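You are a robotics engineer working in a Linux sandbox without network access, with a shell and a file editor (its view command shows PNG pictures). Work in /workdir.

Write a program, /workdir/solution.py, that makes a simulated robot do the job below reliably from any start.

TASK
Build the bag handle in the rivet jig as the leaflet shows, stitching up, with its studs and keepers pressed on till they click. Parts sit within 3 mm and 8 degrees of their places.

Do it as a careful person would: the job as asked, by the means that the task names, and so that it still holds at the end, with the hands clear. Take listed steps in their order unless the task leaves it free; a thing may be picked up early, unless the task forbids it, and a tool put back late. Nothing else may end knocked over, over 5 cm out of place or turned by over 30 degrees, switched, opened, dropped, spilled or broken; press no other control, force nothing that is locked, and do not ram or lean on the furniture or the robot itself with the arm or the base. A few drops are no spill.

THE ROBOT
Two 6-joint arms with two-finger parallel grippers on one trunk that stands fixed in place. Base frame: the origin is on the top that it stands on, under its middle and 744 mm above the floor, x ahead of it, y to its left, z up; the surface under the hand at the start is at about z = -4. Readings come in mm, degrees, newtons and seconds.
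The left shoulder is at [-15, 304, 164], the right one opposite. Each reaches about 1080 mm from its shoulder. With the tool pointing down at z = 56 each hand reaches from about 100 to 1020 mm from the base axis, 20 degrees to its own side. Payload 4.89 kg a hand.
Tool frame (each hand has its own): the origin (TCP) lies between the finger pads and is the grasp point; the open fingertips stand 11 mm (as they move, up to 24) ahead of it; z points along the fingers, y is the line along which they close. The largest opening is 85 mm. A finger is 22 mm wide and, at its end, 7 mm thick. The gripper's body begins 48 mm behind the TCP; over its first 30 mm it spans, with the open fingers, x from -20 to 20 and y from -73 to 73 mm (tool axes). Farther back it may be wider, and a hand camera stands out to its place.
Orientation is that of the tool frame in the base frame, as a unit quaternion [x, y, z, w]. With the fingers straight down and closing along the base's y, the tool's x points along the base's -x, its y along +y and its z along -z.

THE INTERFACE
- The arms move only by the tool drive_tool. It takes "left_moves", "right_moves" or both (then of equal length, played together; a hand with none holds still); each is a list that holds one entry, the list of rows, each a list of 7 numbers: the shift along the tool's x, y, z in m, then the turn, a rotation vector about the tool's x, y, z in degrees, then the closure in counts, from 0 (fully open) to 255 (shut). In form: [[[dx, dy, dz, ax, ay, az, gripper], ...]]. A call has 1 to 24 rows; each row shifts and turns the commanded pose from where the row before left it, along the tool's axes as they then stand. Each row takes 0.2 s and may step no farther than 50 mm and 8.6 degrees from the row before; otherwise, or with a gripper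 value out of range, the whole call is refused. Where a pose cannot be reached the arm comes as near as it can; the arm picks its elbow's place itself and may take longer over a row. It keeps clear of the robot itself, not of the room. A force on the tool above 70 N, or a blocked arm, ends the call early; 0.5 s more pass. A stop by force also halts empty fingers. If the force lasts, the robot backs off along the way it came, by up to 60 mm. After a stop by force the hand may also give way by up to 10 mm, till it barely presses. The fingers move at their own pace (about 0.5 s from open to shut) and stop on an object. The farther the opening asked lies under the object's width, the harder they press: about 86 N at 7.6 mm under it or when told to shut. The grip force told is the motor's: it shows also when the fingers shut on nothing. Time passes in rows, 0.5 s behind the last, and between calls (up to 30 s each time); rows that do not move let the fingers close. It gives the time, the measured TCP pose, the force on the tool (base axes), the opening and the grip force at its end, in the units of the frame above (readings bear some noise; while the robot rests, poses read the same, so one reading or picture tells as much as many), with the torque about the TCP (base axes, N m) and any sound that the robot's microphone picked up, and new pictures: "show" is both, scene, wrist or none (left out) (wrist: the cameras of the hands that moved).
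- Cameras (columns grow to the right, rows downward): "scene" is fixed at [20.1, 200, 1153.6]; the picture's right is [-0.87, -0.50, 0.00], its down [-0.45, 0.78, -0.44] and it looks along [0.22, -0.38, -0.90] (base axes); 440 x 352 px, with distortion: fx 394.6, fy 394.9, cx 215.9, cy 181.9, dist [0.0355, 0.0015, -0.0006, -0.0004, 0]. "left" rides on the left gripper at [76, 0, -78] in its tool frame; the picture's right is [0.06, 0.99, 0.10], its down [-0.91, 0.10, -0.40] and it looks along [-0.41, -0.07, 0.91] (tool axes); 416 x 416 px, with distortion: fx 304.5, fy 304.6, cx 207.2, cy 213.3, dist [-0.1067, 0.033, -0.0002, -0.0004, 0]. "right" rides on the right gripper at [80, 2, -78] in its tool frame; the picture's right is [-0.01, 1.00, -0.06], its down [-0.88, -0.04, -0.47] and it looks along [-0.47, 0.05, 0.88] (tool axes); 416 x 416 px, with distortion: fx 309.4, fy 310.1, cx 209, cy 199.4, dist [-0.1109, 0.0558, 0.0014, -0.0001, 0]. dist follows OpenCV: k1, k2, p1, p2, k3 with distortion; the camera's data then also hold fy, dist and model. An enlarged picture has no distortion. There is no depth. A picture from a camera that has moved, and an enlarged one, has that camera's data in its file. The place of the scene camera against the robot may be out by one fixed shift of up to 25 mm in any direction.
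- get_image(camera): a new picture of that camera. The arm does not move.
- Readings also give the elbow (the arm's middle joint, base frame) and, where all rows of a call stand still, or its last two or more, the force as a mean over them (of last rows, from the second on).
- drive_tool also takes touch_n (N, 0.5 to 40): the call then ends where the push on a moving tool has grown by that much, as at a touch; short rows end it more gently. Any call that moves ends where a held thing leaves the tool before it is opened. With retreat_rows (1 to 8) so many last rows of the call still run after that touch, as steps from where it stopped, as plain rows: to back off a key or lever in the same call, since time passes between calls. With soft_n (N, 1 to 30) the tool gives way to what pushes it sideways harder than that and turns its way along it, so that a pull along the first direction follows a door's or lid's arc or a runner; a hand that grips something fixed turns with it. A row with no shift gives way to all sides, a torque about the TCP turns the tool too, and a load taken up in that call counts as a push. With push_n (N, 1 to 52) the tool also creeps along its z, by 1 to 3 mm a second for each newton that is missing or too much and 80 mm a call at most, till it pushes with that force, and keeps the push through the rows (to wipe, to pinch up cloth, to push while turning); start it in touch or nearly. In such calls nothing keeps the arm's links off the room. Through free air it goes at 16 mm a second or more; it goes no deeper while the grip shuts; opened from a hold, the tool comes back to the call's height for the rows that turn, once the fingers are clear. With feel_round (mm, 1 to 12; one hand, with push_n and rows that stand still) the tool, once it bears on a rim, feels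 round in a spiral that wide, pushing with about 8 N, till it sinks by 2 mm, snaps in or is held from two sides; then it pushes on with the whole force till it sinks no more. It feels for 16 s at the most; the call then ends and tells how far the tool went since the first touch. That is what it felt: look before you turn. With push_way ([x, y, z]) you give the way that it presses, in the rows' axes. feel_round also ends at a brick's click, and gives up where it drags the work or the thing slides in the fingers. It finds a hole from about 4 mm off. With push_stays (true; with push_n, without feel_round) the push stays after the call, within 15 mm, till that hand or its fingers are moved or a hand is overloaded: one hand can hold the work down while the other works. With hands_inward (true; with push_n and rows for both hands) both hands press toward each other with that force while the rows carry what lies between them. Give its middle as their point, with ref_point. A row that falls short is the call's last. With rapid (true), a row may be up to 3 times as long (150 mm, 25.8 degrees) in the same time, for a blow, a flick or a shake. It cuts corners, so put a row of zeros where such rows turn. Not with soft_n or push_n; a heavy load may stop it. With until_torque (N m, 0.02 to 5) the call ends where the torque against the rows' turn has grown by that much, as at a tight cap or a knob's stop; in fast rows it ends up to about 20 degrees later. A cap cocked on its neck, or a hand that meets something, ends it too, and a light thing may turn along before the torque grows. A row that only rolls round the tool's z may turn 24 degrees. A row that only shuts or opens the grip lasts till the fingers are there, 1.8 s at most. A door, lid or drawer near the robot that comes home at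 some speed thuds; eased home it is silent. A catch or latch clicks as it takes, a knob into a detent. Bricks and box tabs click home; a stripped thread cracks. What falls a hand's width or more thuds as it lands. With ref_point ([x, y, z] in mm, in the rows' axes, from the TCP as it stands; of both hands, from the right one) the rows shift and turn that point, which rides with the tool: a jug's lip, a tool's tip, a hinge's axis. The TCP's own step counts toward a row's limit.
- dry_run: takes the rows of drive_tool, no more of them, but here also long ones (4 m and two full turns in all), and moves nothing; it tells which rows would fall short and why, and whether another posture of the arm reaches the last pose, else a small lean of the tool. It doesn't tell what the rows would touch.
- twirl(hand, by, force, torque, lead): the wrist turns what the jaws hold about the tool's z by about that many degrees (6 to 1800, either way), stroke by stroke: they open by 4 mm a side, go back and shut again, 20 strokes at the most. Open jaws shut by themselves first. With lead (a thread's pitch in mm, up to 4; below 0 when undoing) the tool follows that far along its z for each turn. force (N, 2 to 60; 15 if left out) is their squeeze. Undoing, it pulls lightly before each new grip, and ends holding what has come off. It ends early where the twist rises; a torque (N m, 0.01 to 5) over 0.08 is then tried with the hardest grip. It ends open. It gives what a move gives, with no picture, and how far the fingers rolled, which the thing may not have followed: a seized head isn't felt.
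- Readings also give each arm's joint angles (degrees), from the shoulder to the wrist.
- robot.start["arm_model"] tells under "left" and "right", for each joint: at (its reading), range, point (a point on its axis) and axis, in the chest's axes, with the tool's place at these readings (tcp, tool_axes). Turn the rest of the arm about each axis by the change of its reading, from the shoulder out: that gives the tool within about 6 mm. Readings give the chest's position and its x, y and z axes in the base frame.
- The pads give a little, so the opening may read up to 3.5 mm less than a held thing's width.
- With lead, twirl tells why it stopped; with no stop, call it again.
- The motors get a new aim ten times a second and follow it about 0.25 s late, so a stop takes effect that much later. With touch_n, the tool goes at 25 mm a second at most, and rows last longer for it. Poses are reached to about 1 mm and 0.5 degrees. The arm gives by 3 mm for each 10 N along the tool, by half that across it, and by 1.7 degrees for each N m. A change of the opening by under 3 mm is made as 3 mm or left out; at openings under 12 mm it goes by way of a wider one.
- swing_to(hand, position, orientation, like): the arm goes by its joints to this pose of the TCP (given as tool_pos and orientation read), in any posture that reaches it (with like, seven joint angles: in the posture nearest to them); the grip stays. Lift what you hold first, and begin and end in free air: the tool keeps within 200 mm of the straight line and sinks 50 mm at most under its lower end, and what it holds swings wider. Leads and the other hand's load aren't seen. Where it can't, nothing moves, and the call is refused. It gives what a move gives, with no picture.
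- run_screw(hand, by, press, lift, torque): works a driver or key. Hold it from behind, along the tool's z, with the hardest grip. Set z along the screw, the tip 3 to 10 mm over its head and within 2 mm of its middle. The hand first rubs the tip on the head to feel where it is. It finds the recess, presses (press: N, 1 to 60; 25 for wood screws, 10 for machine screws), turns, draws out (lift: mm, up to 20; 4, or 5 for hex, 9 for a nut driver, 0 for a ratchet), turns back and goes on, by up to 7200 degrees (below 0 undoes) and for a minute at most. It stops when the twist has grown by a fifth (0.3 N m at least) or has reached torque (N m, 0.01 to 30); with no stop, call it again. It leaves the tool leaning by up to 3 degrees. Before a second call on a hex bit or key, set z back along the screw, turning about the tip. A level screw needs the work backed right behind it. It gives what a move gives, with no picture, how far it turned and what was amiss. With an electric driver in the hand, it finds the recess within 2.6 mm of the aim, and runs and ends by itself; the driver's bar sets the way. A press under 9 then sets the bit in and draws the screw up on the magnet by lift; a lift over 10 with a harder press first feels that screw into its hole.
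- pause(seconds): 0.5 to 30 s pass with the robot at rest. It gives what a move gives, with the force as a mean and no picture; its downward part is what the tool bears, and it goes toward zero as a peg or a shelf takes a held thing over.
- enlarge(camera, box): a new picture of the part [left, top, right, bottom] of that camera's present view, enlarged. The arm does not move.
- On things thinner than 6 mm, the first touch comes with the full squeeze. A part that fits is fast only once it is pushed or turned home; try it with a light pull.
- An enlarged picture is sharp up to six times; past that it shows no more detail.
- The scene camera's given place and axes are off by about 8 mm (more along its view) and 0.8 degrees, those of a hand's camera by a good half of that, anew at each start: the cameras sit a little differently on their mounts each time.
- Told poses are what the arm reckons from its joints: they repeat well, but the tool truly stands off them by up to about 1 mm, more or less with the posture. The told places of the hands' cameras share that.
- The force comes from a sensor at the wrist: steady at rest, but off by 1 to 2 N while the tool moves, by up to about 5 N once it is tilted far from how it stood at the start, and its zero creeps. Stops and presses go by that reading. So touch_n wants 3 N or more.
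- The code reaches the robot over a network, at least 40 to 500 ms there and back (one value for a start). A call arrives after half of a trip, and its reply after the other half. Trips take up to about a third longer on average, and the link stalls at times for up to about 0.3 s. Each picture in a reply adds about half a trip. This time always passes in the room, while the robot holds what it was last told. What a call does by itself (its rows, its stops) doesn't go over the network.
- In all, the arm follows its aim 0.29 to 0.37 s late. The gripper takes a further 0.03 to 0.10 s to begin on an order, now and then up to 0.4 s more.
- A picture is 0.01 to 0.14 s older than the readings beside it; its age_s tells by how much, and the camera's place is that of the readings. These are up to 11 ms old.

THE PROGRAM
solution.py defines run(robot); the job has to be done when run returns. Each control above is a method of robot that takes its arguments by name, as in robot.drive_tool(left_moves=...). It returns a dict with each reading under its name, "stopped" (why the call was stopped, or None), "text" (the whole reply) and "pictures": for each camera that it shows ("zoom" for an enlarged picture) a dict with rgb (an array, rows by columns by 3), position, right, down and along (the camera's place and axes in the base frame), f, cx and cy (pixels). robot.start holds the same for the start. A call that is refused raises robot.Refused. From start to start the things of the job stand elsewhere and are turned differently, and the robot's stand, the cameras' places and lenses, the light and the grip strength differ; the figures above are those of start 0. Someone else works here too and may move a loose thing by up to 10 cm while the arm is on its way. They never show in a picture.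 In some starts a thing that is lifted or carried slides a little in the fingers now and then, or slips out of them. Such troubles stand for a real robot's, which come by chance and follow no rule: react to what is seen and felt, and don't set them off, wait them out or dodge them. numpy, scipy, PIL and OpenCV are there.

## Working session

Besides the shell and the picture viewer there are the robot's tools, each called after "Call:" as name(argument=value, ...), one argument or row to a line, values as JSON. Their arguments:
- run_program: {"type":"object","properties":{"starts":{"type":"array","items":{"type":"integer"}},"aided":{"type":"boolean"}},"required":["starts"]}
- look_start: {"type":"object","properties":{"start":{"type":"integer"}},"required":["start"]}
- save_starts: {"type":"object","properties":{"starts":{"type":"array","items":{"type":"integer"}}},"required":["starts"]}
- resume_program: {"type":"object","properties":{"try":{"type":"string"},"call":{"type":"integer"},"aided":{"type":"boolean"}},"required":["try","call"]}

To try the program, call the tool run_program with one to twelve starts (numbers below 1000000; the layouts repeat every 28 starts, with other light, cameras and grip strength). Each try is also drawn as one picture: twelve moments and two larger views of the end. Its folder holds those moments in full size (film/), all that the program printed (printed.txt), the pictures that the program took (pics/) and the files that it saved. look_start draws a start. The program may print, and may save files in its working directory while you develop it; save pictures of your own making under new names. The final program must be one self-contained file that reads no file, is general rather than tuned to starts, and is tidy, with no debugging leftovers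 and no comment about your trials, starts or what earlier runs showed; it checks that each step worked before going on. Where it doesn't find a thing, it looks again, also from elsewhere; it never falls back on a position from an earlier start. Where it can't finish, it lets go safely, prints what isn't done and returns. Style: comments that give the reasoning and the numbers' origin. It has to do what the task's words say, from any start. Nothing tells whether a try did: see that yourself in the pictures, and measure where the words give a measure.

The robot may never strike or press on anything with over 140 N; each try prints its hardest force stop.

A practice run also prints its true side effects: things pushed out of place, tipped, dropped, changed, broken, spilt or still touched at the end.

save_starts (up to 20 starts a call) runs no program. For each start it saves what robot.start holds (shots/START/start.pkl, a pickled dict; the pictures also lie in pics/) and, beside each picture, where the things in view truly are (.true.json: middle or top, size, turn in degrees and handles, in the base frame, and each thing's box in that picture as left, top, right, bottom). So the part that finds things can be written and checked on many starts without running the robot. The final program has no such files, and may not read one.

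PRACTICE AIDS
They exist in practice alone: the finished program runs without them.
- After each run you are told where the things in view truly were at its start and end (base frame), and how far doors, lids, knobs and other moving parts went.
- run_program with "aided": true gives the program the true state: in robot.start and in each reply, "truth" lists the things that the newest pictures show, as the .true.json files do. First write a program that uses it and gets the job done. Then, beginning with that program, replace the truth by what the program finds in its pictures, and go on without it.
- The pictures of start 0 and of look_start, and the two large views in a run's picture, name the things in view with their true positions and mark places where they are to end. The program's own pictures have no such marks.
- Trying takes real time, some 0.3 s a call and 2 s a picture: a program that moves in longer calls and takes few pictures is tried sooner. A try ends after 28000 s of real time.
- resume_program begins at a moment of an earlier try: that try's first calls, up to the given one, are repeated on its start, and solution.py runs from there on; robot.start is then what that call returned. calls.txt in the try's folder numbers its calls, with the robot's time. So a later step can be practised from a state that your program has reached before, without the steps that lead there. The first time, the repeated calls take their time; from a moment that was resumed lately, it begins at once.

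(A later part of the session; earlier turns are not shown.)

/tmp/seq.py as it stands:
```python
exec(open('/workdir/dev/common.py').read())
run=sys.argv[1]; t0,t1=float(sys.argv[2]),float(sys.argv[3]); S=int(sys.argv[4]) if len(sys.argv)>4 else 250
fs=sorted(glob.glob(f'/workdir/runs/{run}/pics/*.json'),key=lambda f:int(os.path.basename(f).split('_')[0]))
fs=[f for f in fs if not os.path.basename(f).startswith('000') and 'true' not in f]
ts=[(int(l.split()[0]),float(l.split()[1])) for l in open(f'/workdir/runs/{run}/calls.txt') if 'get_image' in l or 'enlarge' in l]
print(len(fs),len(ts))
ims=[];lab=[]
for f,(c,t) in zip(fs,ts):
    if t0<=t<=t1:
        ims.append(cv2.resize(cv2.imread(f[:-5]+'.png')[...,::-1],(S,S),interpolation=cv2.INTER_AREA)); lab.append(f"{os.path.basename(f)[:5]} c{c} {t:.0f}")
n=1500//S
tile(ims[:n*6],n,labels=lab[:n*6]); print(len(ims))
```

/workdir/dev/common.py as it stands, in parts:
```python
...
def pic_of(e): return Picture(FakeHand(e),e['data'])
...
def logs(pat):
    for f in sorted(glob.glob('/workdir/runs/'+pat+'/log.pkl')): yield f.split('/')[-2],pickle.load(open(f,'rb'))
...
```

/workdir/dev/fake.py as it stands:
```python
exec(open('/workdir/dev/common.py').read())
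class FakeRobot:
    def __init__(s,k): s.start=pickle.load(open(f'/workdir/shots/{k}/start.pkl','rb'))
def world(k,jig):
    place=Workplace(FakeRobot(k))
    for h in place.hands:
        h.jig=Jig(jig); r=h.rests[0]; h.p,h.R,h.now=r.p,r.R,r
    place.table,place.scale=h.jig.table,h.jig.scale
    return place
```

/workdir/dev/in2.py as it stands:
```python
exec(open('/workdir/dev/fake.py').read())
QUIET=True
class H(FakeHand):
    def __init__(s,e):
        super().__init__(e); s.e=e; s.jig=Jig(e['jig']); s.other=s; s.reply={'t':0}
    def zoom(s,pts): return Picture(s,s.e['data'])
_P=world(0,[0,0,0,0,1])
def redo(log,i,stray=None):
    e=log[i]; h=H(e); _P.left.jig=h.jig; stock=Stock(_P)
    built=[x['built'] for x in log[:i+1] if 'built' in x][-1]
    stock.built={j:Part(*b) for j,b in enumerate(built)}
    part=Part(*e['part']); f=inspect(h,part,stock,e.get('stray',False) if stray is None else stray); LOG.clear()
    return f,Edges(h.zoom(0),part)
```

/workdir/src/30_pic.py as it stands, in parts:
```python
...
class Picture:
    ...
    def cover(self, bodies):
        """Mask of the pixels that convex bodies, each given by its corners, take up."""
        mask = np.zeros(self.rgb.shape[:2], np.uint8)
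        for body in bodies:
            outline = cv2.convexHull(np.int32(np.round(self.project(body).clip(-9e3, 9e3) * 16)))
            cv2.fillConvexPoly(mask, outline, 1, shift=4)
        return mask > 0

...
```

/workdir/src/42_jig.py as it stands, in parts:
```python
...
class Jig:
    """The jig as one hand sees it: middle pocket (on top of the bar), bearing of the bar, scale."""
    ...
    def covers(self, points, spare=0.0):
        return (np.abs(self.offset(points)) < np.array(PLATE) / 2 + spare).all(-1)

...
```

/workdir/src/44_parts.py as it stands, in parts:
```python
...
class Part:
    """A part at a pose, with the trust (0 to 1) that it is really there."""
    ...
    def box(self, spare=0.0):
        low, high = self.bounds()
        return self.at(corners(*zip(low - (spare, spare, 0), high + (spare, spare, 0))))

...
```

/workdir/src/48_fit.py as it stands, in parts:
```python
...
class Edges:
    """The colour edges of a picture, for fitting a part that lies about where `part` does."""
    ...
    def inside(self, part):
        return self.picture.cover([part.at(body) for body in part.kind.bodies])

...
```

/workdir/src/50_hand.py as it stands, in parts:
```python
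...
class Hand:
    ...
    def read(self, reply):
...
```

Call:
run_program(
  starts=[282,283,284,285,286,287,288,289,290,291,292,293],
)

```text
start 282: the program ran to its end; ended at 1056 s after 590 calls; force stops 0; side effects: none; picture: runs/064_start282/film.png
truly, at the start (base frame, mm): stitched black top strip middle [464.0, 377.0, 20.0], turned -174.0 degrees; red core strip middle [466.0, 432.0, 20.0], turned 1.0 degrees; beige lining strip middle [462.0, 314.0, 20.0], turned 177.0 degrees; brown ring tab middle [249.0, -215.0, 19.0], turned -93.0 degrees; brown ring tab middle [314.0, -210.0, 19.0], turned -99.0 degrees; brass rivet post middle [516.0, -146.0, 10.0], turned 62.0 degrees; brass keeper middle [359.0, -263.0, 6.0], turned 83.0 degrees; brass keeper middle [136.0, -180.0, 6.0], turned 57.0 degrees; silver dome stud middle [111.0, 11.0, 6.0], turned 100.0 degrees; silver dome stud middle [464.0, 117.0, 6.0], turned 97.0 degrees; silver dome stud middle [385.0, -37.0, 6.0], turned -23.0 degrees; silver dome stud middle [425.0, 51.0, 6.0], turned 13.0 degrees; leaflet middle [654.0, -22.0, 125.0], turned -95.0 degrees; leather rest middle [462.0, 375.0, 9.0], turned -94.0 degrees
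truly, at the end (base frame, mm): stitched black top strip middle [304.0, 78.0, 25.0], turned 86.0 degrees; red core strip middle [304.0, 78.0, 29.0], turned -94.0 degrees; beige lining strip middle [304.0, 79.0, 32.0], turned 86.0 degrees; brown ring tab middle [294.0, -72.0, 29.0], turned -94.0 degrees; brown ring tab middle [315.0, 227.0, 29.0], turned 86.0 degrees; brass rivet post middle [301.0, 20.0, 30.0], turned -104.0 degrees; brass rivet post middle [308.0, 137.0, 30.0], turned 100.0 degrees; brass rivet post middle [296.0, -50.0, 30.0], turned 97.0 degrees; brass rivet post middle [305.0, 78.0, 30.0], turned 7.0 degrees; brass rivet post middle [313.0, 207.0, 30.0], turned 105.0 degrees; brass keeper middle [298.0, -14.0, 31.0], turned 86.0 degrees; brass keeper middle [310.0, 172.0, 31.0], turned 86.0 degrees; silver dome stud middle [313.0, 207.0, 42.0], turned 143.0 degrees; silver dome stud middle [308.0, 137.0, 42.0], turned 82.0 degrees; silver dome stud middle [296.0, -50.0, 42.0], turned 140.0 degrees; silver dome stud middle [301.0, 20.0, 42.0], turned 20.0 degrees
Trying again: the rivet post could not be got between the fingers.
Trying again: the beige strip slipped out of the fingers.
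The handle is built; all studs and keepers have clicked.

start 283: the program ran to its end; ended at 1053 s after 637 calls; force stops 0; side effects: none; picture: runs/064_start283/film.png
truly, at the start (base frame, mm): beige lining strip middle [247.0, 255.0, 19.0], turned -177.0 degrees; red core strip middle [248.0, 372.0, 19.0], turned -178.0 degrees; stitched black top strip middle [239.0, 312.0, 19.0], turned -169.0 degrees; brown ring tab middle [395.0, -351.0, 18.0], turned -45.0 degrees; brown ring tab middle [441.0, -305.0, 18.0], turned -22.0 degrees; brass rivet post middle [490.0, -413.0, 8.0], turned -31.0 degrees; brass rivet post middle [416.0, -141.0, 8.0], turned -131.0 degrees; brass rivet post middle [253.0, -366.0, 8.0], turned -110.0 degrees; brass rivet post middle [500.0, -63.0, 8.0], turned -5.0 degrees; brass rivet post middle [462.0, -484.0, 8.0], turned -157.0 degrees; brass keeper middle [539.0, -270.0, 4.0], turned -26.0 degrees; brass keeper middle [292.0, -472.0, 4.0], turned 141.0 degrees; silver dome stud middle [286.0, -333.0, 5.0], turned 119.0 degrees; silver dome stud middle [567.0, -311.0, 5.0], turned -42.0 degrees; silver dome stud middle [664.0, -354.0, 5.0], turned -116.0 degrees; silver dome stud middle [383.0, -496.0, 5.0], turned -28.0 degrees
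truly, at the end (base frame, mm): beige lining strip middle [295.0, -56.0, 23.0], turned 101.0 degrees; red core strip middle [295.0, -56.0, 26.0], turned 101.0 degrees; stitched black top strip middle [295.0, -56.0, 30.0], turned 100.0 degrees; brown ring tab middle [269.0, 82.0, 26.0], turned 101.0 degrees; brown ring tab middle [321.0, -195.0, 26.0], turned -79.0 degrees; brass rivet post middle [306.0, -111.0, 27.0], turned 22.0 degrees; brass rivet post middle [273.0, 62.0, 27.0], turned 157.0 degrees; brass rivet post middle [295.0, -56.0, 27.0], turned 2.0 degrees; brass keeper middle [311.0, -143.0, 28.0], turned -79.0 degrees; brass keeper middle [279.0, 30.0, 28.0], turned -79.0 degrees; silver dome stud middle [317.0, -176.0, 38.0], turned 76.0 degrees; silver dome stud middle [273.0, 62.0, 38.0], turned 120.0 degrees; silver dome stud middle [295.0, -56.0, 38.0], turned -90.0 degrees; silver dome stud middle [306.0, -111.0, 38.0], turned 78.0 degrees; silver dome stud middle [285.0, -3.0, 38.0], turned 64.0 degrees; tab rest middle [414.0, -332.0, 8.0], turned -45.0 degrees
Trying again: the rivet post could not be got between the fingers.
Trying again: the rivet post slipped out of the fingers.
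The handle is built; all studs and keepers have clicked.

start 284: the program ran to its end; ended at 1032 s after 556 calls; force stops 0; side effects: none; picture: runs/064_start284/film.png
truly, at the start (base frame, mm): beige lining strip middle [370.0, 411.0, 19.0], turned -1.0 degrees; red core strip middle [370.0, 467.0, 19.0], turned -175.0 degrees; stitched black top strip middle [362.0, 345.0, 19.0], turned 173.0 degrees; brown ring tab middle [205.0, -223.0, 19.0], turned -108.0 degrees; brown ring tab middle [265.0, -242.0, 19.0], turned -108.0 degrees; brass rivet post middle [395.0, -71.0, 9.0], turned -38.0 degrees; brass keeper middle [441.0, -20.0, 5.0], turned -132.0 degrees; brass keeper middle [128.0, 0.0, 5.0], turned -106.0 degrees; silver dome stud middle [106.0, -33.0, 6.0], turned 35.0 degrees; silver dome stud middle [336.0, -237.0, 6.0], turned -71.0 degrees; silver dome stud middle [164.0, -77.0, 6.0], turned -76.0 degrees; silver dome stud middle [442.0, 214.0, 6.0], turned 57.0 degrees; silver dome stud middle [421.0, -207.0, 6.0], turned -132.0 degrees; leaflet middle [622.0, -63.0, 143.0], turned -94.0 degrees; leather rest middle [366.0, 406.0, 9.0], turned -92.0 degrees
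truly, at the end (base frame, mm): beige lining strip middle [274.0, 55.0, 23.0], turned -98.0 degrees; red core strip middle [274.0, 56.0, 27.0], turned 82.0 degrees; stitched black top strip middle [274.0, 56.0, 30.0], turned 82.0 degrees; brown ring tab middle [294.0, 192.0, 27.0], turned 82.0 degrees; brown ring tab middle [255.0, -81.0, 27.0], turned -98.0 degrees; brass rivet post middle [281.0, 109.0, 28.0], turned 54.0 degrees; brass keeper middle [262.0, -29.0, 29.0], turned -98.0 degrees; brass keeper middle [287.0, 142.0, 29.0], turned -98.0 degrees; silver dome stud middle [266.0, 2.0, 38.0], turned 95.0 degrees; silver dome stud middle [281.0, 109.0, 38.0], turned 10.0 degrees; silver dome stud middle [274.0, 55.0, 38.0], turned -39.0 degrees; silver dome stud middle [257.0, -62.0, 38.0], turned 59.0 degrees; silver dome stud middle [291.0, 172.0, 38.0], turned -170.0 degrees; leather rest middle [366.0, 406.0, 9.0], turned -92.0 degrees; tab rest middle [236.0, -230.0, 8.0], turned -108.0 degrees
The handle is built; all studs and keepers have clicked.

start 285: the program ran to its end; ended at 1216 s after 706 calls; force stops 0; side effects: none; picture: runs/064_start285/film.png
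truly, at the start (base frame, mm): stitched black top strip middle [373.0, 496.0, 19.0], turned 31.0 degrees; red core strip middle [358.0, 553.0, 19.0], turned -161.0 degrees; beige lining strip middle [397.0, 437.0, 19.0], turned 26.0 degrees; brown ring tab middle [229.0, -189.0, 18.0], turned -111.0 degrees; brown ring tab middle [287.0, -228.0, 18.0], turned -99.0 degrees; brass rivet post middle [437.0, 8.0, 9.0], turned 117.0 degrees; brass rivet post middle [376.0, 42.0, 9.0], turned 160.0 degrees; brass rivet post middle [425.0, -153.0, 9.0], turned -34.0 degrees; brass keeper middle [447.0, -109.0, 5.0], turned -14.0 degrees; brass keeper middle [493.0, -224.0, 5.0], turned -131.0 degrees; silver dome stud middle [388.0, -108.0, 6.0], turned -90.0 degrees; silver dome stud middle [424.0, 79.0, 6.0], turned -63.0 degrees; silver dome stud middle [301.0, -376.0, 6.0], turned -149.0 degrees; silver dome stud middle [419.0, -304.0, 6.0], turned -129.0 degrees; silver dome stud middle [354.0, 111.0, 6.0], turned 97.0 degrees; leaflet middle [636.0, 183.0, 131.0], turned -80.0 degrees
truly, at the end (base frame, mm): stitched black top strip middle [279.0, 113.0, 23.0], turned -86.0 degrees; red core strip middle [280.0, 113.0, 26.0], turned 94.0 degrees; beige lining strip middle [280.0, 113.0, 30.0], turned -86.0 degrees; brown ring tab middle [289.0, -28.0, 26.0], turned -86.0 degrees; brown ring tab middle [270.0, 254.0, 26.0], turned 94.0 degrees; brass keeper middle [285.0, 25.0, 29.0], turned 94.0 degrees; brass keeper middle [274.0, 201.0, 29.0], turned -86.0 degrees; silver dome stud middle [276.0, 169.0, 39.0], turned -40.0 degrees; silver dome stud middle [271.0, 234.0, 39.0], turned 5.0 degrees; silver dome stud middle [288.0, -7.0, 39.0], turned -141.0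 degrees; silver dome stud middle [283.0, 59.0, 39.0], turned 15.0 degrees; silver dome stud middle [280.0, 114.0, 39.0], turned 92.0 degrees; leather rest middle [377.0, 498.0, 8.0], turned -68.0 degrees; leaflet middle [636.0, 183.0, 131.0], turned -80.0 degrees; tab rest middle [246.0, -193.0, 8.0], turned -113.0 degrees
Trying again: the ring tab leaned against something.
Trying again: the ring tab could not be got between the fingers.
Trying again: the ring tab leaned against something.
Trying again: the ring tab slipped out of the fingers.
Trying again: the ring tab could not be got between the fingers.
Trying again: the ring tab could not be got between the fingers.
Trying again: the ring tab slipped out of the fingers.
The handle is built; all studs and keepers have clicked.

start 286: the program ran to its end; ended at 1008 s after 637 calls; force stops 0; side effects: none; picture: runs/064_start286/film.png
truly, at the start (base frame, mm): beige lining strip middle [315.0, 396.0, 19.0], turned -8.0 degrees; red core strip middle [324.0, 515.0, 19.0], turned 178.0 degrees; stitched black top strip middle [318.0, 451.0, 19.0], turned -13.0 degrees; brown ring tab middle [52.0, -121.0, 18.0], turned -146.0 degrees; brown ring tab middle [113.0, -147.0, 18.0], turned -131.0 degrees; brass rivet post middle [188.0, 128.0, 8.0], turned 120.0 degrees; brass rivet post middle [421.0, 249.0, 8.0], turned 37.0 degrees; brass rivet post middle [441.0, 212.0, 8.0], turned 33.0 degrees; brass keeper middle [368.0, 84.0, 4.0], turned -3.0 degrees; silver dome stud middle [227.0, -222.0, 5.0], turned 169.0 degrees; silver dome stud middle [387.0, -44.0, 5.0], turned -75.0 degrees; silver dome stud middle [74.0, -12.0, 5.0], turned 161.0 degrees; silver dome stud middle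 [328.0, -155.0, 5.0], turned -116.0 degrees; leather rest middle [319.0, 452.0, 8.0], turned -93.0 degrees; leaflet middle [568.0, -12.0, 131.0], turned -102.0 degrees
truly, at the end (base frame, mm): red core strip middle [267.0, 106.0, 25.0], turned 79.0 degrees; stitched black top strip middle [267.0, 107.0, 28.0], turned -101.0 degrees; brown ring tab middle [294.0, 240.0, 25.0], turned 79.0 degrees; brown ring tab middle [241.0, -27.0, 25.0], turned -101.0 degrees; brass rivet post middle [257.0, 54.0, 26.0], turned 112.0 degrees; brass keeper middle [284.0, 190.0, 27.0], turned -101.0 degrees; brass keeper middle [251.0, 24.0, 27.0], turned 79.0 degrees; silver dome stud middle [267.0, 106.0, 37.0], turned 166.0 degrees; silver dome stud middle [244.0, -8.0, 37.0], turned 144.0 degrees; silver dome stud middle [257.0, 54.0, 37.0], turned 4.0 degrees; silver dome stud middle [290.0, 220.0, 37.0], turned 59.0 degrees; silver dome stud middle [277.0, 158.0, 37.0], turned -67.0 degrees; leather rest middle [319.0, 452.0, 8.0], turned -93.0 degrees
Trying again: the dome stud slipped out of the fingers.
Trying again: the keeper slipped out of the fingers.
The handle is built; all studs and keepers have clicked.

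start 287: the program ran to its end; ended at 1091 s after 695 calls; force stops 0; side effects: none; picture: runs/064_start287/film.png
truly, at the start (base frame, mm): beige lining strip middle [264.0, 261.0, 11.0], turned 173.0 degrees; red core strip middle [274.0, 380.0, 11.0], turned -21.0 degrees; stitched black top strip middle [266.0, 316.0, 11.0], turned 176.0 degrees; brown ring tab middle [266.0, -263.0, 11.0], turned -103.0 degrees; brown ring tab middle [327.0, -277.0, 11.0], turned -103.0 degrees; brass rivet post middle [128.0, -111.0, 2.0], turned 14.0 degrees; brass rivet post middle [409.0, 81.0, 2.0], turned 103.0 degrees; brass rivet post middle [435.0, -150.0, 2.0], turned 120.0 degrees; brass keeper middle [151.0, -333.0, -2.0], turned 83.0 degrees; brass keeper middle [482.0, -343.0, -2.0], turned -137.0 degrees; silver dome stud middle [402.0, -314.0, -1.0], turned 22.0 degrees; silver dome stud middle [372.0, -64.0, -1.0], turned 70.0 degrees; silver dome stud middle [369.0, -153.0, -1.0], turned 157.0 degrees; silver dome stud middle [196.0, -102.0, -1.0], turned 105.0 degrees; silver dome stud middle [396.0, -373.0, -1.0], turned 57.0 degrees; leaflet middle [640.0, -20.0, 126.0], turned -94.0 degrees
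truly, at the end (base frame, mm): beige lining strip middle [280.0, -4.0, 16.0], turned 93.0 degrees; red core strip middle [280.0, -5.0, 19.0], turned -87.0 degrees; stitched black top strip middle [280.0, -6.0, 23.0], turned 93.0 degrees; brown ring tab middle [288.0, -143.0, 19.0], turned -87.0 degrees; brown ring tab middle [273.0, 132.0, 19.0], turned 93.0 degrees; brass rivet post middle [274.0, 113.0, 21.0], turned -97.0 degrees; brass rivet post middle [278.0, 49.0, 21.0], turned -101.0 degrees; brass keeper middle [275.0, 80.0, 21.0], turned 93.0 degrees; brass keeper middle [285.0, -92.0, 21.0], turned -87.0 degrees; silver dome stud middle [283.0, -59.0, 31.0], turned 93.0 degrees; silver dome stud middle [278.0, 49.0, 31.0], turned 96.0 degrees; silver dome stud middle [281.0, -5.0, 31.0], turned 169.0 degrees; silver dome stud middle [274.0, 113.0, 31.0], turned -156.0 degrees; silver dome stud middle [287.0, -123.0, 31.0], turned 129.0 degrees; leather rest middle [267.0, 318.0, 1.0], turned -93.0 degrees; tab rest middle [297.0, -267.0, 1.0], turned -103.0 degrees
Trying again: the rivet post slipped out of the fingers.
Trying again: the stitched strip slipped out of the fingers.
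The handle is built; all studs and keepers have clicked.

start 288: the program ran to its end; ended at 1402 s after 842 calls; force stops 0; side effects: none; picture: runs/064_start288/film.png
truly, at the start (base frame, mm): beige lining strip middle [221.0, 173.0, 9.0], turned -18.0 degrees; red core strip middle [254.0, 297.0, 9.0], turned 177.0 degrees; stitched black top strip middle [241.0, 233.0, 9.0], turned -19.0 degrees; brown ring tab middle [350.0, -461.0, 10.0], turned -82.0 degrees; brown ring tab middle [398.0, -423.0, 10.0], turned -51.0 degrees; brass rivet post middle [460.0, -208.0, 0.0], turned 137.0 degrees; brass rivet post middle [500.0, -280.0, 0.0], turned -118.0 degrees; brass rivet post middle [389.0, -217.0, 0.0], turned -140.0 degrees; brass keeper middle [394.0, -159.0, -4.0], turned 53.0 degrees; brass keeper middle [448.0, -135.0, -4.0], turned -98.0 degrees; silver dome stud middle [350.0, -46.0, -3.0], turned -22.0 degrees; silver dome stud middle [422.0, -496.0, -3.0], turned -59.0 degrees; leaflet middle [606.0, 7.0, 126.0], turned -81.0 degrees
truly, at the end (base frame, mm): red core strip middle [261.0, -111.0, 18.0], turned 104.0 degrees; stitched black top strip middle [262.0, -111.0, 21.0], turned -76.0 degrees; brown ring tab middle [227.0, 28.0, 18.0], turned 104.0 degrees; brown ring tab middle [296.0, -249.0, 18.0], turned -76.0 degrees; brass rivet post middle [232.0, 8.0, 19.0], turned -41.0 degrees; brass keeper middle [240.0, -24.0, 20.0], turned -76.0 degrees; brass keeper middle [283.0, -198.0, 20.0], turned -76.0 degrees; silver dome stud middle [248.0, -57.0, 30.0], turned 46.0 degrees; silver dome stud middle [232.0, 8.0, 30.0], turned 16.0 degrees; silver dome stud middle [262.0, -111.0, 30.0], turned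 4.0 degrees; tab rest middle [379.0, -440.0, -1.0], turned -51.0 degrees; leather rest middle [236.0, 232.0, -1.0], turned -107.0 degrees
Trying again: the rivet post slipped out of the fingers.
Trying again: the rivet post slipped out of the fingers.
Trying again: the rivet post slipped out of the fingers.
Trying again: the rivet post slipped out of the fingers.
Trying again: the dome stud slipped out of the fingers.
Trying again: the keeper slipped out of the fingers.
The handle is built; all studs and keepers have clicked.

start 289: the program ran to its end; ended at 769 s after 505 calls; force stops 0; side effects: none; picture: runs/064_start289/film.png
truly, at the start (base frame, mm): beige lining strip middle [488.0, 324.0, 11.0], turned -176.0 degrees; red core strip middle [484.0, 394.0, 11.0], turned 8.0 degrees; stitched black top strip middle [484.0, 268.0, 11.0], turned -180.0 degrees; brown ring tab middle [93.0, -138.0, 10.0], turned -135.0 degrees; brown ring tab middle [137.0, -181.0, 10.0], turned -135.0 degrees; brass rivet post middle [331.0, -48.0, 1.0], turned -176.0 degrees; brass rivet post middle [378.0, -208.0, 1.0], turned -129.0 degrees; brass rivet post middle [255.0, -309.0, 1.0], turned 37.0 degrees; brass rivet post middle [70.0, -275.0, 1.0], turned 56.0 degrees; brass rivet post middle [300.0, -373.0, 1.0], turned -107.0 degrees; brass keeper middle [291.0, -254.0, -3.0], turned 48.0 degrees; silver dome stud middle [404.0, 123.0, -2.0], turned 9.0 degrees; silver dome stud middle [155.0, -377.0, -2.0], turned -116.0 degrees; silver dome stud middle [279.0, -194.0, -2.0], turned 52.0 degrees; silver dome stud middle [453.0, 47.0, -2.0], turned 176.0 degrees; silver dome stud middle [411.0, -279.0, -2.0], turned 8.0 degrees
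truly, at the end (base frame, mm): beige lining strip middle [282.0, 37.0, 16.0], turned 78.0 degrees; red core strip middle [282.0, 37.0, 20.0], turned -102.0 degrees; stitched black top strip middle [282.0, 36.0, 24.0], turned -102.0 degrees; brown ring tab middle [250.0, -110.0, 20.0], turned -103.0 degrees; brown ring tab middle [314.0, 183.0, 20.0], turned 78.0 degrees; brass rivet post middle [270.0, -21.0, 21.0], turned -158.0 degrees; brass rivet post middle [310.0, 162.0, 21.0], turned 66.0 degrees; brass keeper middle [302.0, 127.0, 22.0], turned 78.0 degrees; brass keeper middle [262.0, -55.0, 22.0], turned -102.0 degrees; silver dome stud middle [282.0, 36.0, 33.0], turned -19.0 degrees; silver dome stud middle [310.0, 162.0, 33.0], turned 123.0 degrees; silver dome stud middle [254.0, -89.0, 33.0], turned -75.0 degrees; silver dome stud middle [295.0, 94.0, 33.0], turned 153.0 degrees; silver dome stud middle [270.0, -21.0, 33.0], turned 86.0 degrees; leather rest middle [487.0, 328.0, 0.0], turned -90.0 degrees
The handle is built; all studs and keepers have clicked.

start 290: the program ran to its end; ended at 818 s after 506 calls; force stops 0; side effects: none; picture: runs/064_start290/film.png
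truly, at the start (base frame, mm): beige lining strip middle [310.0, 463.0, 12.0], turned -172.0 degrees; red core strip middle [302.0, 521.0, 12.0], turned 0.0 degrees; stitched black top strip middle [307.0, 398.0, 12.0], turned 3.0 degrees; brown ring tab middle [106.0, -92.0, 13.0], turned -66.0 degrees; brown ring tab middle [167.0, -78.0, 13.0], turned -111.0 degrees; brass keeper middle [208.0, -290.0, -1.0], turned 119.0 degrees; brass keeper middle [413.0, 142.0, -1.0], turned -77.0 degrees; silver dome stud middle [381.0, -67.0, 0.0], turned 93.0 degrees; silver dome stud middle [535.0, -240.0, 0.0], turned 63.0 degrees; silver dome stud middle [405.0, 74.0, 0.0], turned 103.0 degrees; leaflet middle [609.0, 124.0, 132.0], turned -81.0 degrees
truly, at the end (base frame, mm): stitched black top strip middle [279.0, 113.0, 22.0], turned 93.0 degrees; brown ring tab middle [286.0, -16.0, 19.0], turned -87.0 degrees; brown ring tab middle [272.0, 243.0, 19.0], turned 93.0 degrees; brass rivet post middle [274.0, 224.0, 20.0], turned 82.0 degrees; brass rivet post middle [276.0, 164.0, 20.0], turned 24.0 degrees; brass rivet post middle [282.0, 62.0, 20.0], turned -58.0 degrees; brass rivet post middle [279.0, 113.0, 20.0], turned 138.0 degrees; brass keeper middle [284.0, 32.0, 21.0], turned 93.0 degrees; brass keeper middle [275.0, 194.0, 21.0], turned -87.0 degrees; silver dome stud middle [282.0, 62.0, 30.0], turned 22.0 degrees; silver dome stud middle [279.0, 113.0, 30.0], turned 106.0 degrees; silver dome stud middle [276.0, 164.0, 30.0], turned 135.0 degrees; silver dome stud middle [274.0, 224.0, 30.0], turned 156.0 degrees; silver dome stud middle [286.0, 3.0, 30.0], turned -101.0 degrees; leather rest middle [306.0, 462.0, 2.0], turned -86.0 degrees
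The handle is built; all studs and keepers have clicked.

start 291: the program ran to its end; ended at 2044 s after 1005 calls; force stops 1, the hardest at 70 N; side effects: none; picture: runs/064_start291/film.png
truly, at the start (base frame, mm): beige lining strip middle [244.0, 264.0, 15.0], turned 163.0 degrees; red core strip middle [291.0, 384.0, 15.0], turned 139.0 degrees; stitched black top strip middle [267.0, 321.0, 15.0], turned -22.0 degrees; brown ring tab middle [187.0, -417.0, 16.0], turned -92.0 degrees; brown ring tab middle [249.0, -433.0, 16.0], turned -94.0 degrees; brass rivet post middle [121.0, -149.0, 6.0], turned 62.0 degrees; brass rivet post middle [359.0, -242.0, 6.0], turned -162.0 degrees; brass rivet post middle [343.0, -120.0, 6.0], turned 164.0 degrees; brass rivet post middle [424.0, -112.0, 6.0], turned 51.0 degrees; brass rivet post middle [177.0, -13.0, 6.0], turned -125.0 degrees; brass keeper middle [380.0, -322.0, 2.0], turned 71.0 degrees; brass keeper middle [443.0, -450.0, 2.0], turned 151.0 degrees; silver dome stud middle [370.0, -163.0, 3.0], turned -95.0 degrees; silver dome stud middle [342.0, -38.0, 3.0], turned -76.0 degrees; silver dome stud middle [354.0, -398.0, 3.0], turned -145.0 degrees; silver dome stud middle [197.0, -318.0, 3.0], turned 68.0 degrees
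truly, at the end (base frame, mm): beige lining strip middle [244.0, 264.0, 15.0], turned 163.0 degrees; red core strip middle [291.0, 384.0, 15.0], turned 139.0 degrees; stitched black top strip middle [267.0, 321.0, 15.0], turned -22.0 degrees; brown ring tab middle [187.0, -417.0, 16.0], turned -92.0 degrees; brown ring tab middle [249.0, -433.0, 16.0], turned -94.0 degrees; brass rivet post middle [277.0, -7.0, 26.0], turned 70.0 degrees; brass rivet post middle [314.0, -207.0, 5.0], turned -11.0 degrees; brass rivet post middle [265.0, -189.0, 26.0], turned -144.0 degrees; brass rivet post middle [273.0, -65.0, 26.0], turned 51.0 degrees; brass rivet post middle [269.0, -122.0, 26.0], turned -113.0 degrees; brass keeper middle [380.0, -322.0, 2.0], turned 71.0 degrees; brass keeper middle [443.0, -450.0, 2.0], turned 151.0 degrees; silver dome stud middle [373.0, -167.0, 3.0], turned -97.0 degrees; silver dome stud middle [393.0, 33.0, 3.0], turned -87.0 degrees; silver dome stud middle [354.0, -398.0, 3.0], turned -145.0 degrees; silver dome stud middle [197.0, -318.0, 3.0], turned 68.0 degrees
Trying again: the rivet post is not seen in its seat.
Trying again: the rivet post could not be got between the fingers.
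Trying again: the rivet post could not be got between the fingers.
Trying again: the rivet post could not be got between the fingers.
Trying again: the rivet post could not be got between the fingers.
Trying again: the rivet post could not be got between the fingers.
Trying again: the rivet post could not be got between the fingers.
Trying again: the rivet post could not be got between the fingers.
Trying again: the rivet post could not be got between the fingers.
Trying again: the rivet post could not be got between the fingers.
Trying again: the rivet post could not be got between the fingers.
Trying again: the rivet post could not be got between the fingers.
Trying again: the rivet post could not be got between the fingers.
Trying again: the rivet post could not be got between the fingers.
Trying again: the rivet post could not be got between the fingers.
Trying again: the rivet post could not be got between the fingers.
The handle is not finished: no rivet post was found within reach. Still to be fitted: 1 x rivet post, 1 x beige strip, 1 x core strip, 2 x ring tab, 1 x stitched strip, 5 x dome stud, 2 x keeper.

start 292: the program ran to its end; ended at 1169 s after 637 calls; force stops 0; side effects: none; picture: runs/064_start292/film.png
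truly, at the start (base frame, mm): beige lining strip middle [212.0, 215.0, 12.0], turned 30.0 degrees; red core strip middle [134.0, 301.0, 12.0], turned -148.0 degrees; stitched black top strip middle [168.0, 259.0, 12.0], turned 31.0 degrees; brown ring tab middle [335.0, -427.0, 11.0], turned -75.0 degrees; brass rivet post middle [618.0, -341.0, 1.0], turned -107.0 degrees; brass rivet post middle [432.0, 68.0, 1.0], turned 92.0 degrees; brass rivet post middle [430.0, -396.0, 1.0], turned 163.0 degrees; brass keeper middle [503.0, -315.0, -3.0], turned 21.0 degrees; silver dome stud middle [466.0, -318.0, -2.0], turned 58.0 degrees; silver dome stud middle [397.0, -545.0, -2.0], turned 9.0 degrees; silver dome stud middle [539.0, -357.0, -2.0], turned 34.0 degrees; silver dome stud middle [406.0, -431.0, -2.0], turned -30.0 degrees; leaflet middle [602.0, 25.0, 122.0], turned -81.0 degrees; tab rest middle [305.0, -432.0, 0.0], turned -75.0 degrees
truly, at the end (base frame, mm): beige lining strip middle [265.0, -93.0, 14.0], turned -76.0 degrees; red core strip middle [265.0, -93.0, 18.0], turned 104.0 degrees; stitched black top strip middle [265.0, -93.0, 21.0], turned 104.0 degrees; brown ring tab middle [231.0, 37.0, 18.0], turned 104.0 degrees; brown ring tab middle [298.0, -222.0, 18.0], turned -76.0 degrees; brass keeper middle [244.0, -13.0, 20.0], turned -76.0 degrees; brass keeper middle [285.0, -174.0, 20.0], turned 104.0 degrees; silver dome stud middle [293.0, -204.0, 29.0], turned 21.0 degrees; silver dome stud middle [236.0, 17.0, 29.0], turned 134.0 degrees; tab rest middle [310.0, -433.0, 0.0], turned -75.0 degrees; leather rest middle [167.0, 258.0, 1.0], turned -49.0 degrees
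Trying again: the stitched strip slipped out of the fingers.
The handle is built; all studs and keepers have clicked.

start 293: the program ran to its end; ended at 1045 s after 642 calls; force stops 0; side effects: none; picture: runs/064_start293/film.png
truly, at the start (base frame, mm): stitched black top strip middle [354.0, 342.0, 16.0], turned 25.0 degrees; red core strip middle [323.0, 394.0, 16.0], turned 22.0 degrees; beige lining strip middle [387.0, 289.0, 16.0], turned -165.0 degrees; brown ring tab middle [241.0, -317.0, 16.0], turned -83.0 degrees; brown ring tab middle [303.0, -325.0, 16.0], turned -98.0 degrees; brass rivet post middle [167.0, 41.0, 6.0], turned -44.0 degrees; brass rivet post middle [458.0, -362.0, 6.0], turned -72.0 degrees; brass rivet post middle [109.0, -140.0, 6.0], turned -97.0 degrees; brass rivet post middle [116.0, -64.0, 6.0], turned -71.0 degrees; brass keeper middle [550.0, -408.0, 2.0], turned 115.0 degrees; brass keeper middle [376.0, -215.0, 2.0], turned 11.0 degrees; silver dome stud middle [476.0, -170.0, 3.0], turned -115.0 degrees; silver dome stud middle [347.0, 85.0, 3.0], turned -96.0 degrees; silver dome stud middle [359.0, -375.0, 3.0], turned 38.0 degrees; silver dome stud middle [227.0, -433.0, 3.0], turned 180.0 degrees; silver dome stud middle [134.0, -296.0, 3.0], turned -7.0 degrees
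truly, at the end (base frame, mm): stitched black top strip middle [251.0, -6.0, 19.0], turned -88.0 degrees; beige lining strip middle [252.0, -6.0, 26.0], turned -88.0 degrees; brown ring tab middle [257.0, -138.0, 22.0], turned -88.0 degrees; brown ring tab middle [247.0, 126.0, 22.0], turned 92.0 degrees; brass keeper middle [255.0, -88.0, 24.0], turned 92.0 degrees; brass keeper middle [249.0, 76.0, 24.0], turned 92.0 degrees; silver dome stud middle [255.0, -120.0, 34.0], turned -68.0 degrees; silver dome stud middle [250.0, 45.0, 34.0], turned -140.0 degrees; silver dome stud middle [247.0, 106.0, 34.0], turned -171.0 degrees; silver dome stud middle [251.0, -7.0, 34.0], turned -148.0 degrees; silver dome stud middle [253.0, -59.0, 34.0], turned 9.0 degrees; leather rest middle [354.0, 344.0, 6.0], turned -58.0 degrees; tab rest middle [275.0, -310.0, 5.0], turned -83.0 degrees
Trying again: the beige strip slipped out of the fingers.
The handle is built; all studs and keepers have clicked.
```

```bash
cd /workdir && cmp solution.py dev/final_064.py && echo same; python3 /tmp/seq.py 064_start291 120 620 250
```

```text
same
228 228
58
```

View /workdir/out/a.png

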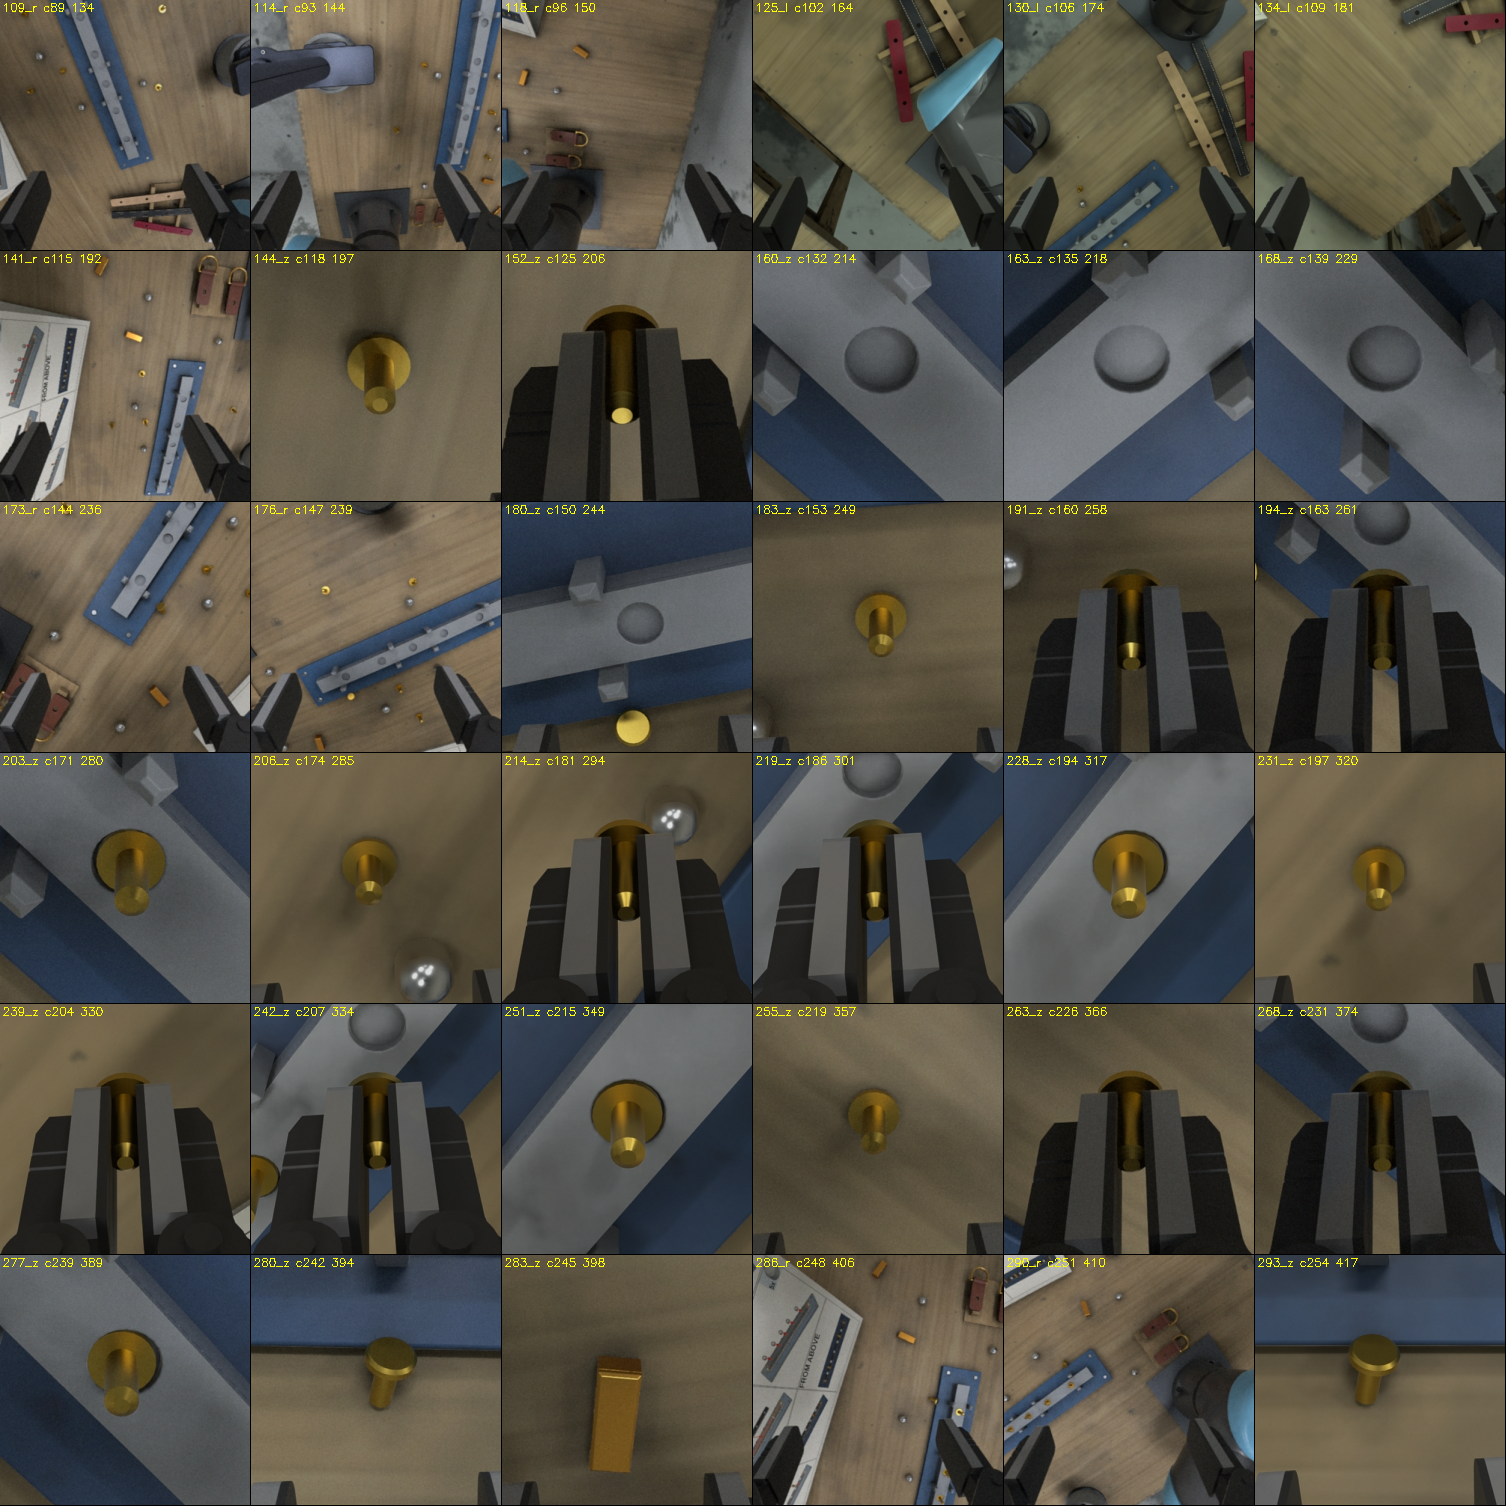

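```bash
cd /workdir && python3 /tmp/seq.py 064_start291 415 1100 187
```

```text
228 228
65
```

View /workdir/out/a.png

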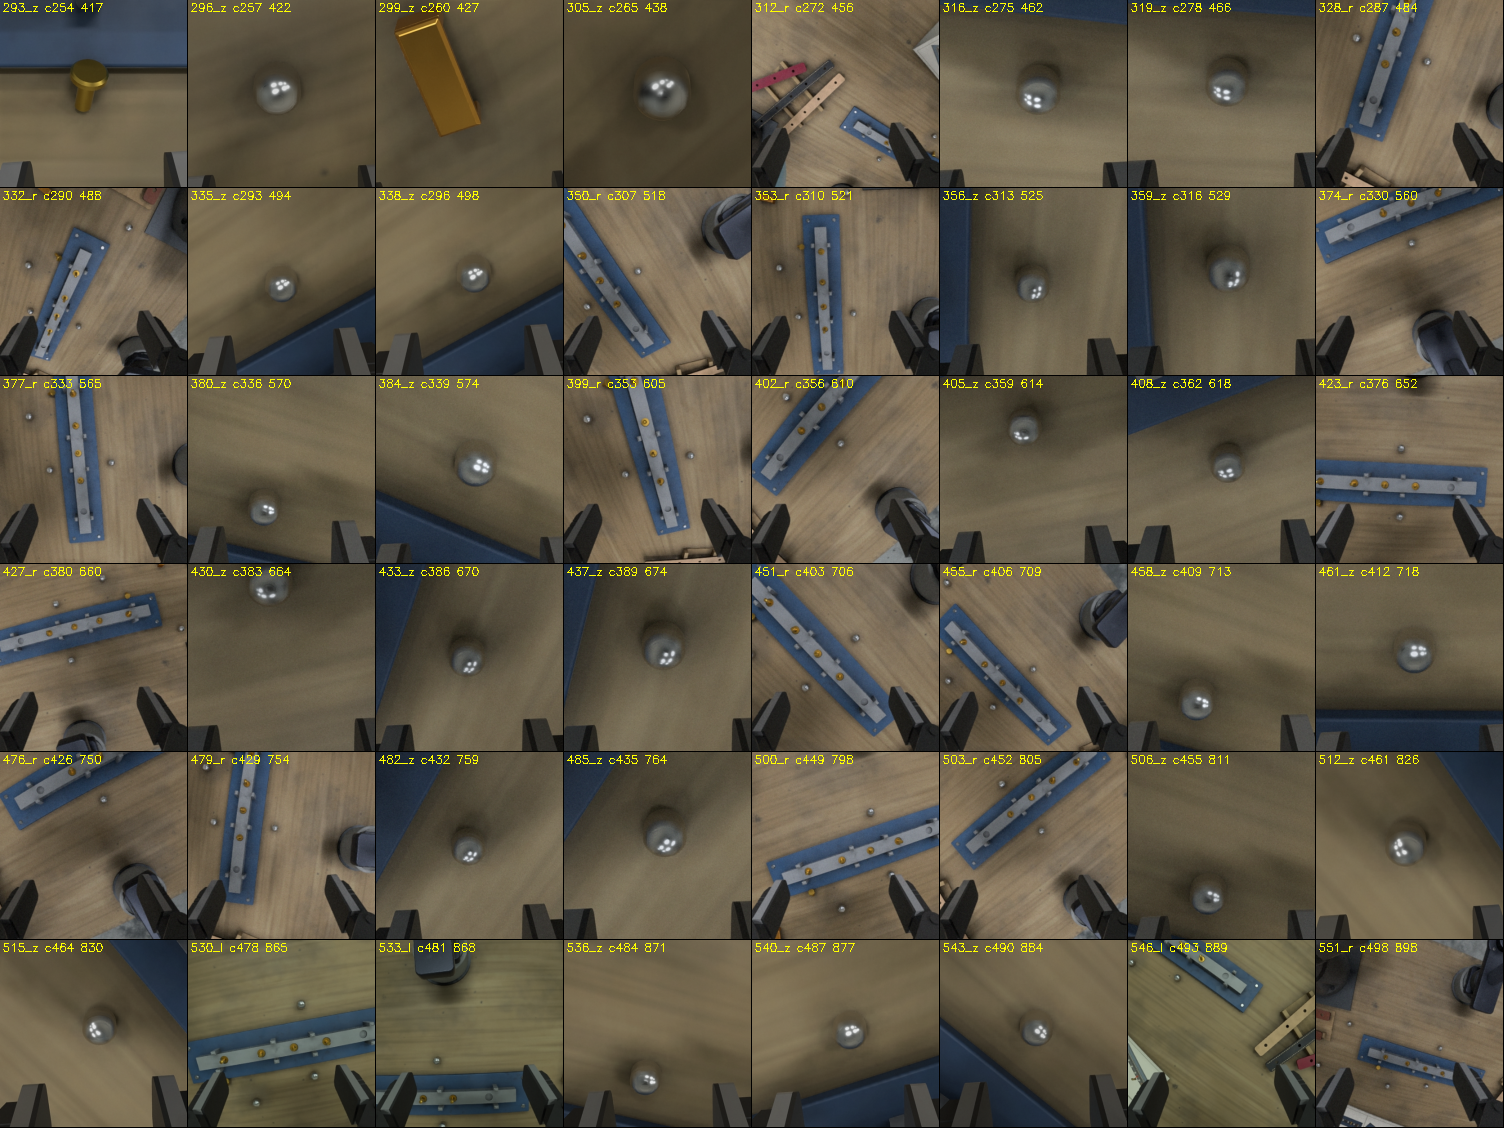

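```bash
cd /workdir && cat > /tmp/b1.py <<'E'
exec(open('/workdir/dev/in2.py').read())
R=collections.defaultdict(list)
for run,log in list(logs('04[3-9]*'))+list(logs('05*'))+list(logs('06*')):
    for i,e in enumerate(log):
        if e['tag']=='hover' and 'fit' in e and e['fit'][0] in('post','stud','keeper') and e['fit'][4]>0.6:
            f=Part(*e['fit']); P=pic_of(e); E=Edges(P,f); ins=E.inside(f); ar=P.cover([f.box(3)])&~ins
            if not ins.any(): continue
            on=bool(Jig(e['jig']).covers(f.p))
            R[f.name,on].append((np.percentile(E.warmth[ins],70)-np.percentile(E.warmth[ar],30),np.median(E.warmth[ins])-np.median(E.warmth[ar]),run,i,round(f.slant),round(f.trust,2)))
pickle.dump(dict(R),open('/tmp/b1.pkl','wb'))
for k,v in R.items():
    for c in (0,1):
        a=np.array([x[c] for x in v]); print(k,len(a),c,np.percentile(a,[0,1,5,50,95,99,100]))
    v.sort(); print('   ',[(round(float(x[0]),2),round(float(x[1]),2),*x[2:]) for x in (v[-5:] if k[0]=='stud' else v[:5])])
E
time python3 /tmp/b1.py; grep -n "PLATE_TOP =" src/*.py; grep -n "def colours" -A10 src/*.py
```

```text
src/30_pic.py:93:def colours(rgb, blur=0.8):
src/30_pic.py-94-    """Log brightness, warmth (red over blue) and redness (red over green) of each pixel.
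src/30_pic.py-95-
src/30_pic.py-96-    Shade, grain and colour casts only add constants here, so the wood looks plain in the ratios.
src/30_pic.py-97-    """
src/30_pic.py-98-    smooth = cv2.GaussianBlur(np.float32(rgb), (0, 0), blur)
src/30_pic.py-99-    red, green, blue = np.moveaxis(np.log(smooth + 4), 2, 0)
src/30_pic.py-100-    return np.dstack([(red + green + blue) / 3, red - blue, red - green])
src/30_pic.py-101-
src/30_pic.py-102-
src/30_pic.py-103-class TopView:bash: 18197 Killed                     python3 /tmp/b1.py

real	3m49.271s
user	0m0.713s
sys	1m28.051s
```

```bash
cd /workdir && sed -i "s/^for run,log in list.*/for run,log in itertools.chain(logs('04[3-9]*'),logs('05*'),logs('06*')):/" /tmp/b1.py && time python3 /tmp/b1.py; grep -n "PLATE_TOP" src/42_jig.py | head -3
```

```text
('post', False) 497 0 [0.58 0.65 0.75 1.15 2.   2.42 2.77]
('post', False) 497 1 [0.4  0.55 0.6  0.92 1.62 1.86 2.25]
    [(0.58, 0.53, '057_start5', 56, 104, np.float64(0.77)), (0.59, 0.5, '057_start5', 54, 105, np.float64(0.69)), (0.61, 0.56, '057_start5', 57, 105, np.float64(0.74)), (0.62, 0.51, '057_start5', 55, 104, np.float64(0.65)), (0.64, 0.55, '043_start207', 48, 0, np.float64(0.86))]
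('stud', False) 388 0 [-0.4  -0.36 -0.23  0.    0.14  0.46  0.75]
('stud', False) 388 1 [-0.47 -0.45 -0.35 -0.2  -0.07  0.14  0.68]
    [(0.45, 0.17, '048_start233', 84, 0, np.float64(0.71)), (0.55, -0.24, '044_start208', 13, 108, np.float64(1.36)), (0.59, -0.33, '044_start208', 12, 114, np.float64(0.92)), (0.61, -0.23, '044_start208', 16, 152, np.float64(1.19)), (0.75, 0.68, '043_start205', 92, 100, np.float64(0.68))]
('keeper', False) 201 0 [0.5  0.56 0.62 0.97 1.54 1.72 1.93]
('keeper', False) 201 1 [0.43 0.49 0.56 0.9  1.42 1.56 1.78]
    [(0.5, 0.49, '045_start208', 20, 0, np.float64(0.93)), (0.52, 0.5, '046_start208', 107, 0, np.float64(0.96)), (0.56, 0.51, '047_start223', 124, 0, np.float64(0.99)), (0.56, 0.53, '045_start208', 23, 0, np.float64(0.96)), (0.56, 0.54, '046_start208', 104, 0, np.float64(0.85))]
('stud', True) 34 0 [-0.16 -0.15 -0.02  0.4   0.49  1.02  1.26]
('stud', True) 34 1 [-0.38 -0.38 -0.31  0.23  0.37  0.4   0.41]
    [(0.45, 0.35, '043_start208', 188, 0, np.float64(0.93)), (0.46, 0.05, '043_start208', 216, 0, np.float64(0.92)), (0.46, 0.05, '043_start208', 228, 0, np.float64(0.89)), (0.54, 0.41, '043_start208', 205, 90, np.float64(1.3)), (1.26, 0.3, '051_start249', 117, 129, np.float64(0.66))]
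('post', True) 24 0 [1.1  1.12 1.18 1.45 1.84 1.91 1.93]
('post', True) 24 1 [0.57 0.59 0.65 1.25 1.64 1.71 1.72]
    [(1.1, 0.64, '056_start268', 62, 0, np.float64(0.98)), (1.18, 1.14, '057_start9', 49, 104, np.float64(0.64)), (1.21, 1.12, '056_start268', 65, 0, np.float64(0.8)), (1.22, 1.18, '057_start9', 48, 104, np.float64(0.61)), (1.25, 1.1, '056_start268', 59, 0, np.float64(0.82))]
7:PLATE_TOP, BAR_TOP = 8.0, 22.0  # above the table
46:        return [self.at(corners((-x, x), (-y, y), (-BAR_TOP, PLATE_TOP - BAR_TOP))),
47:                self.at(corners((-170, 170), (-12.5, 12.5), (PLATE_TOP - BAR_TOP, 0)))]
real	0m29.057s
user	0m26.056s
sys	0m2.444s
```

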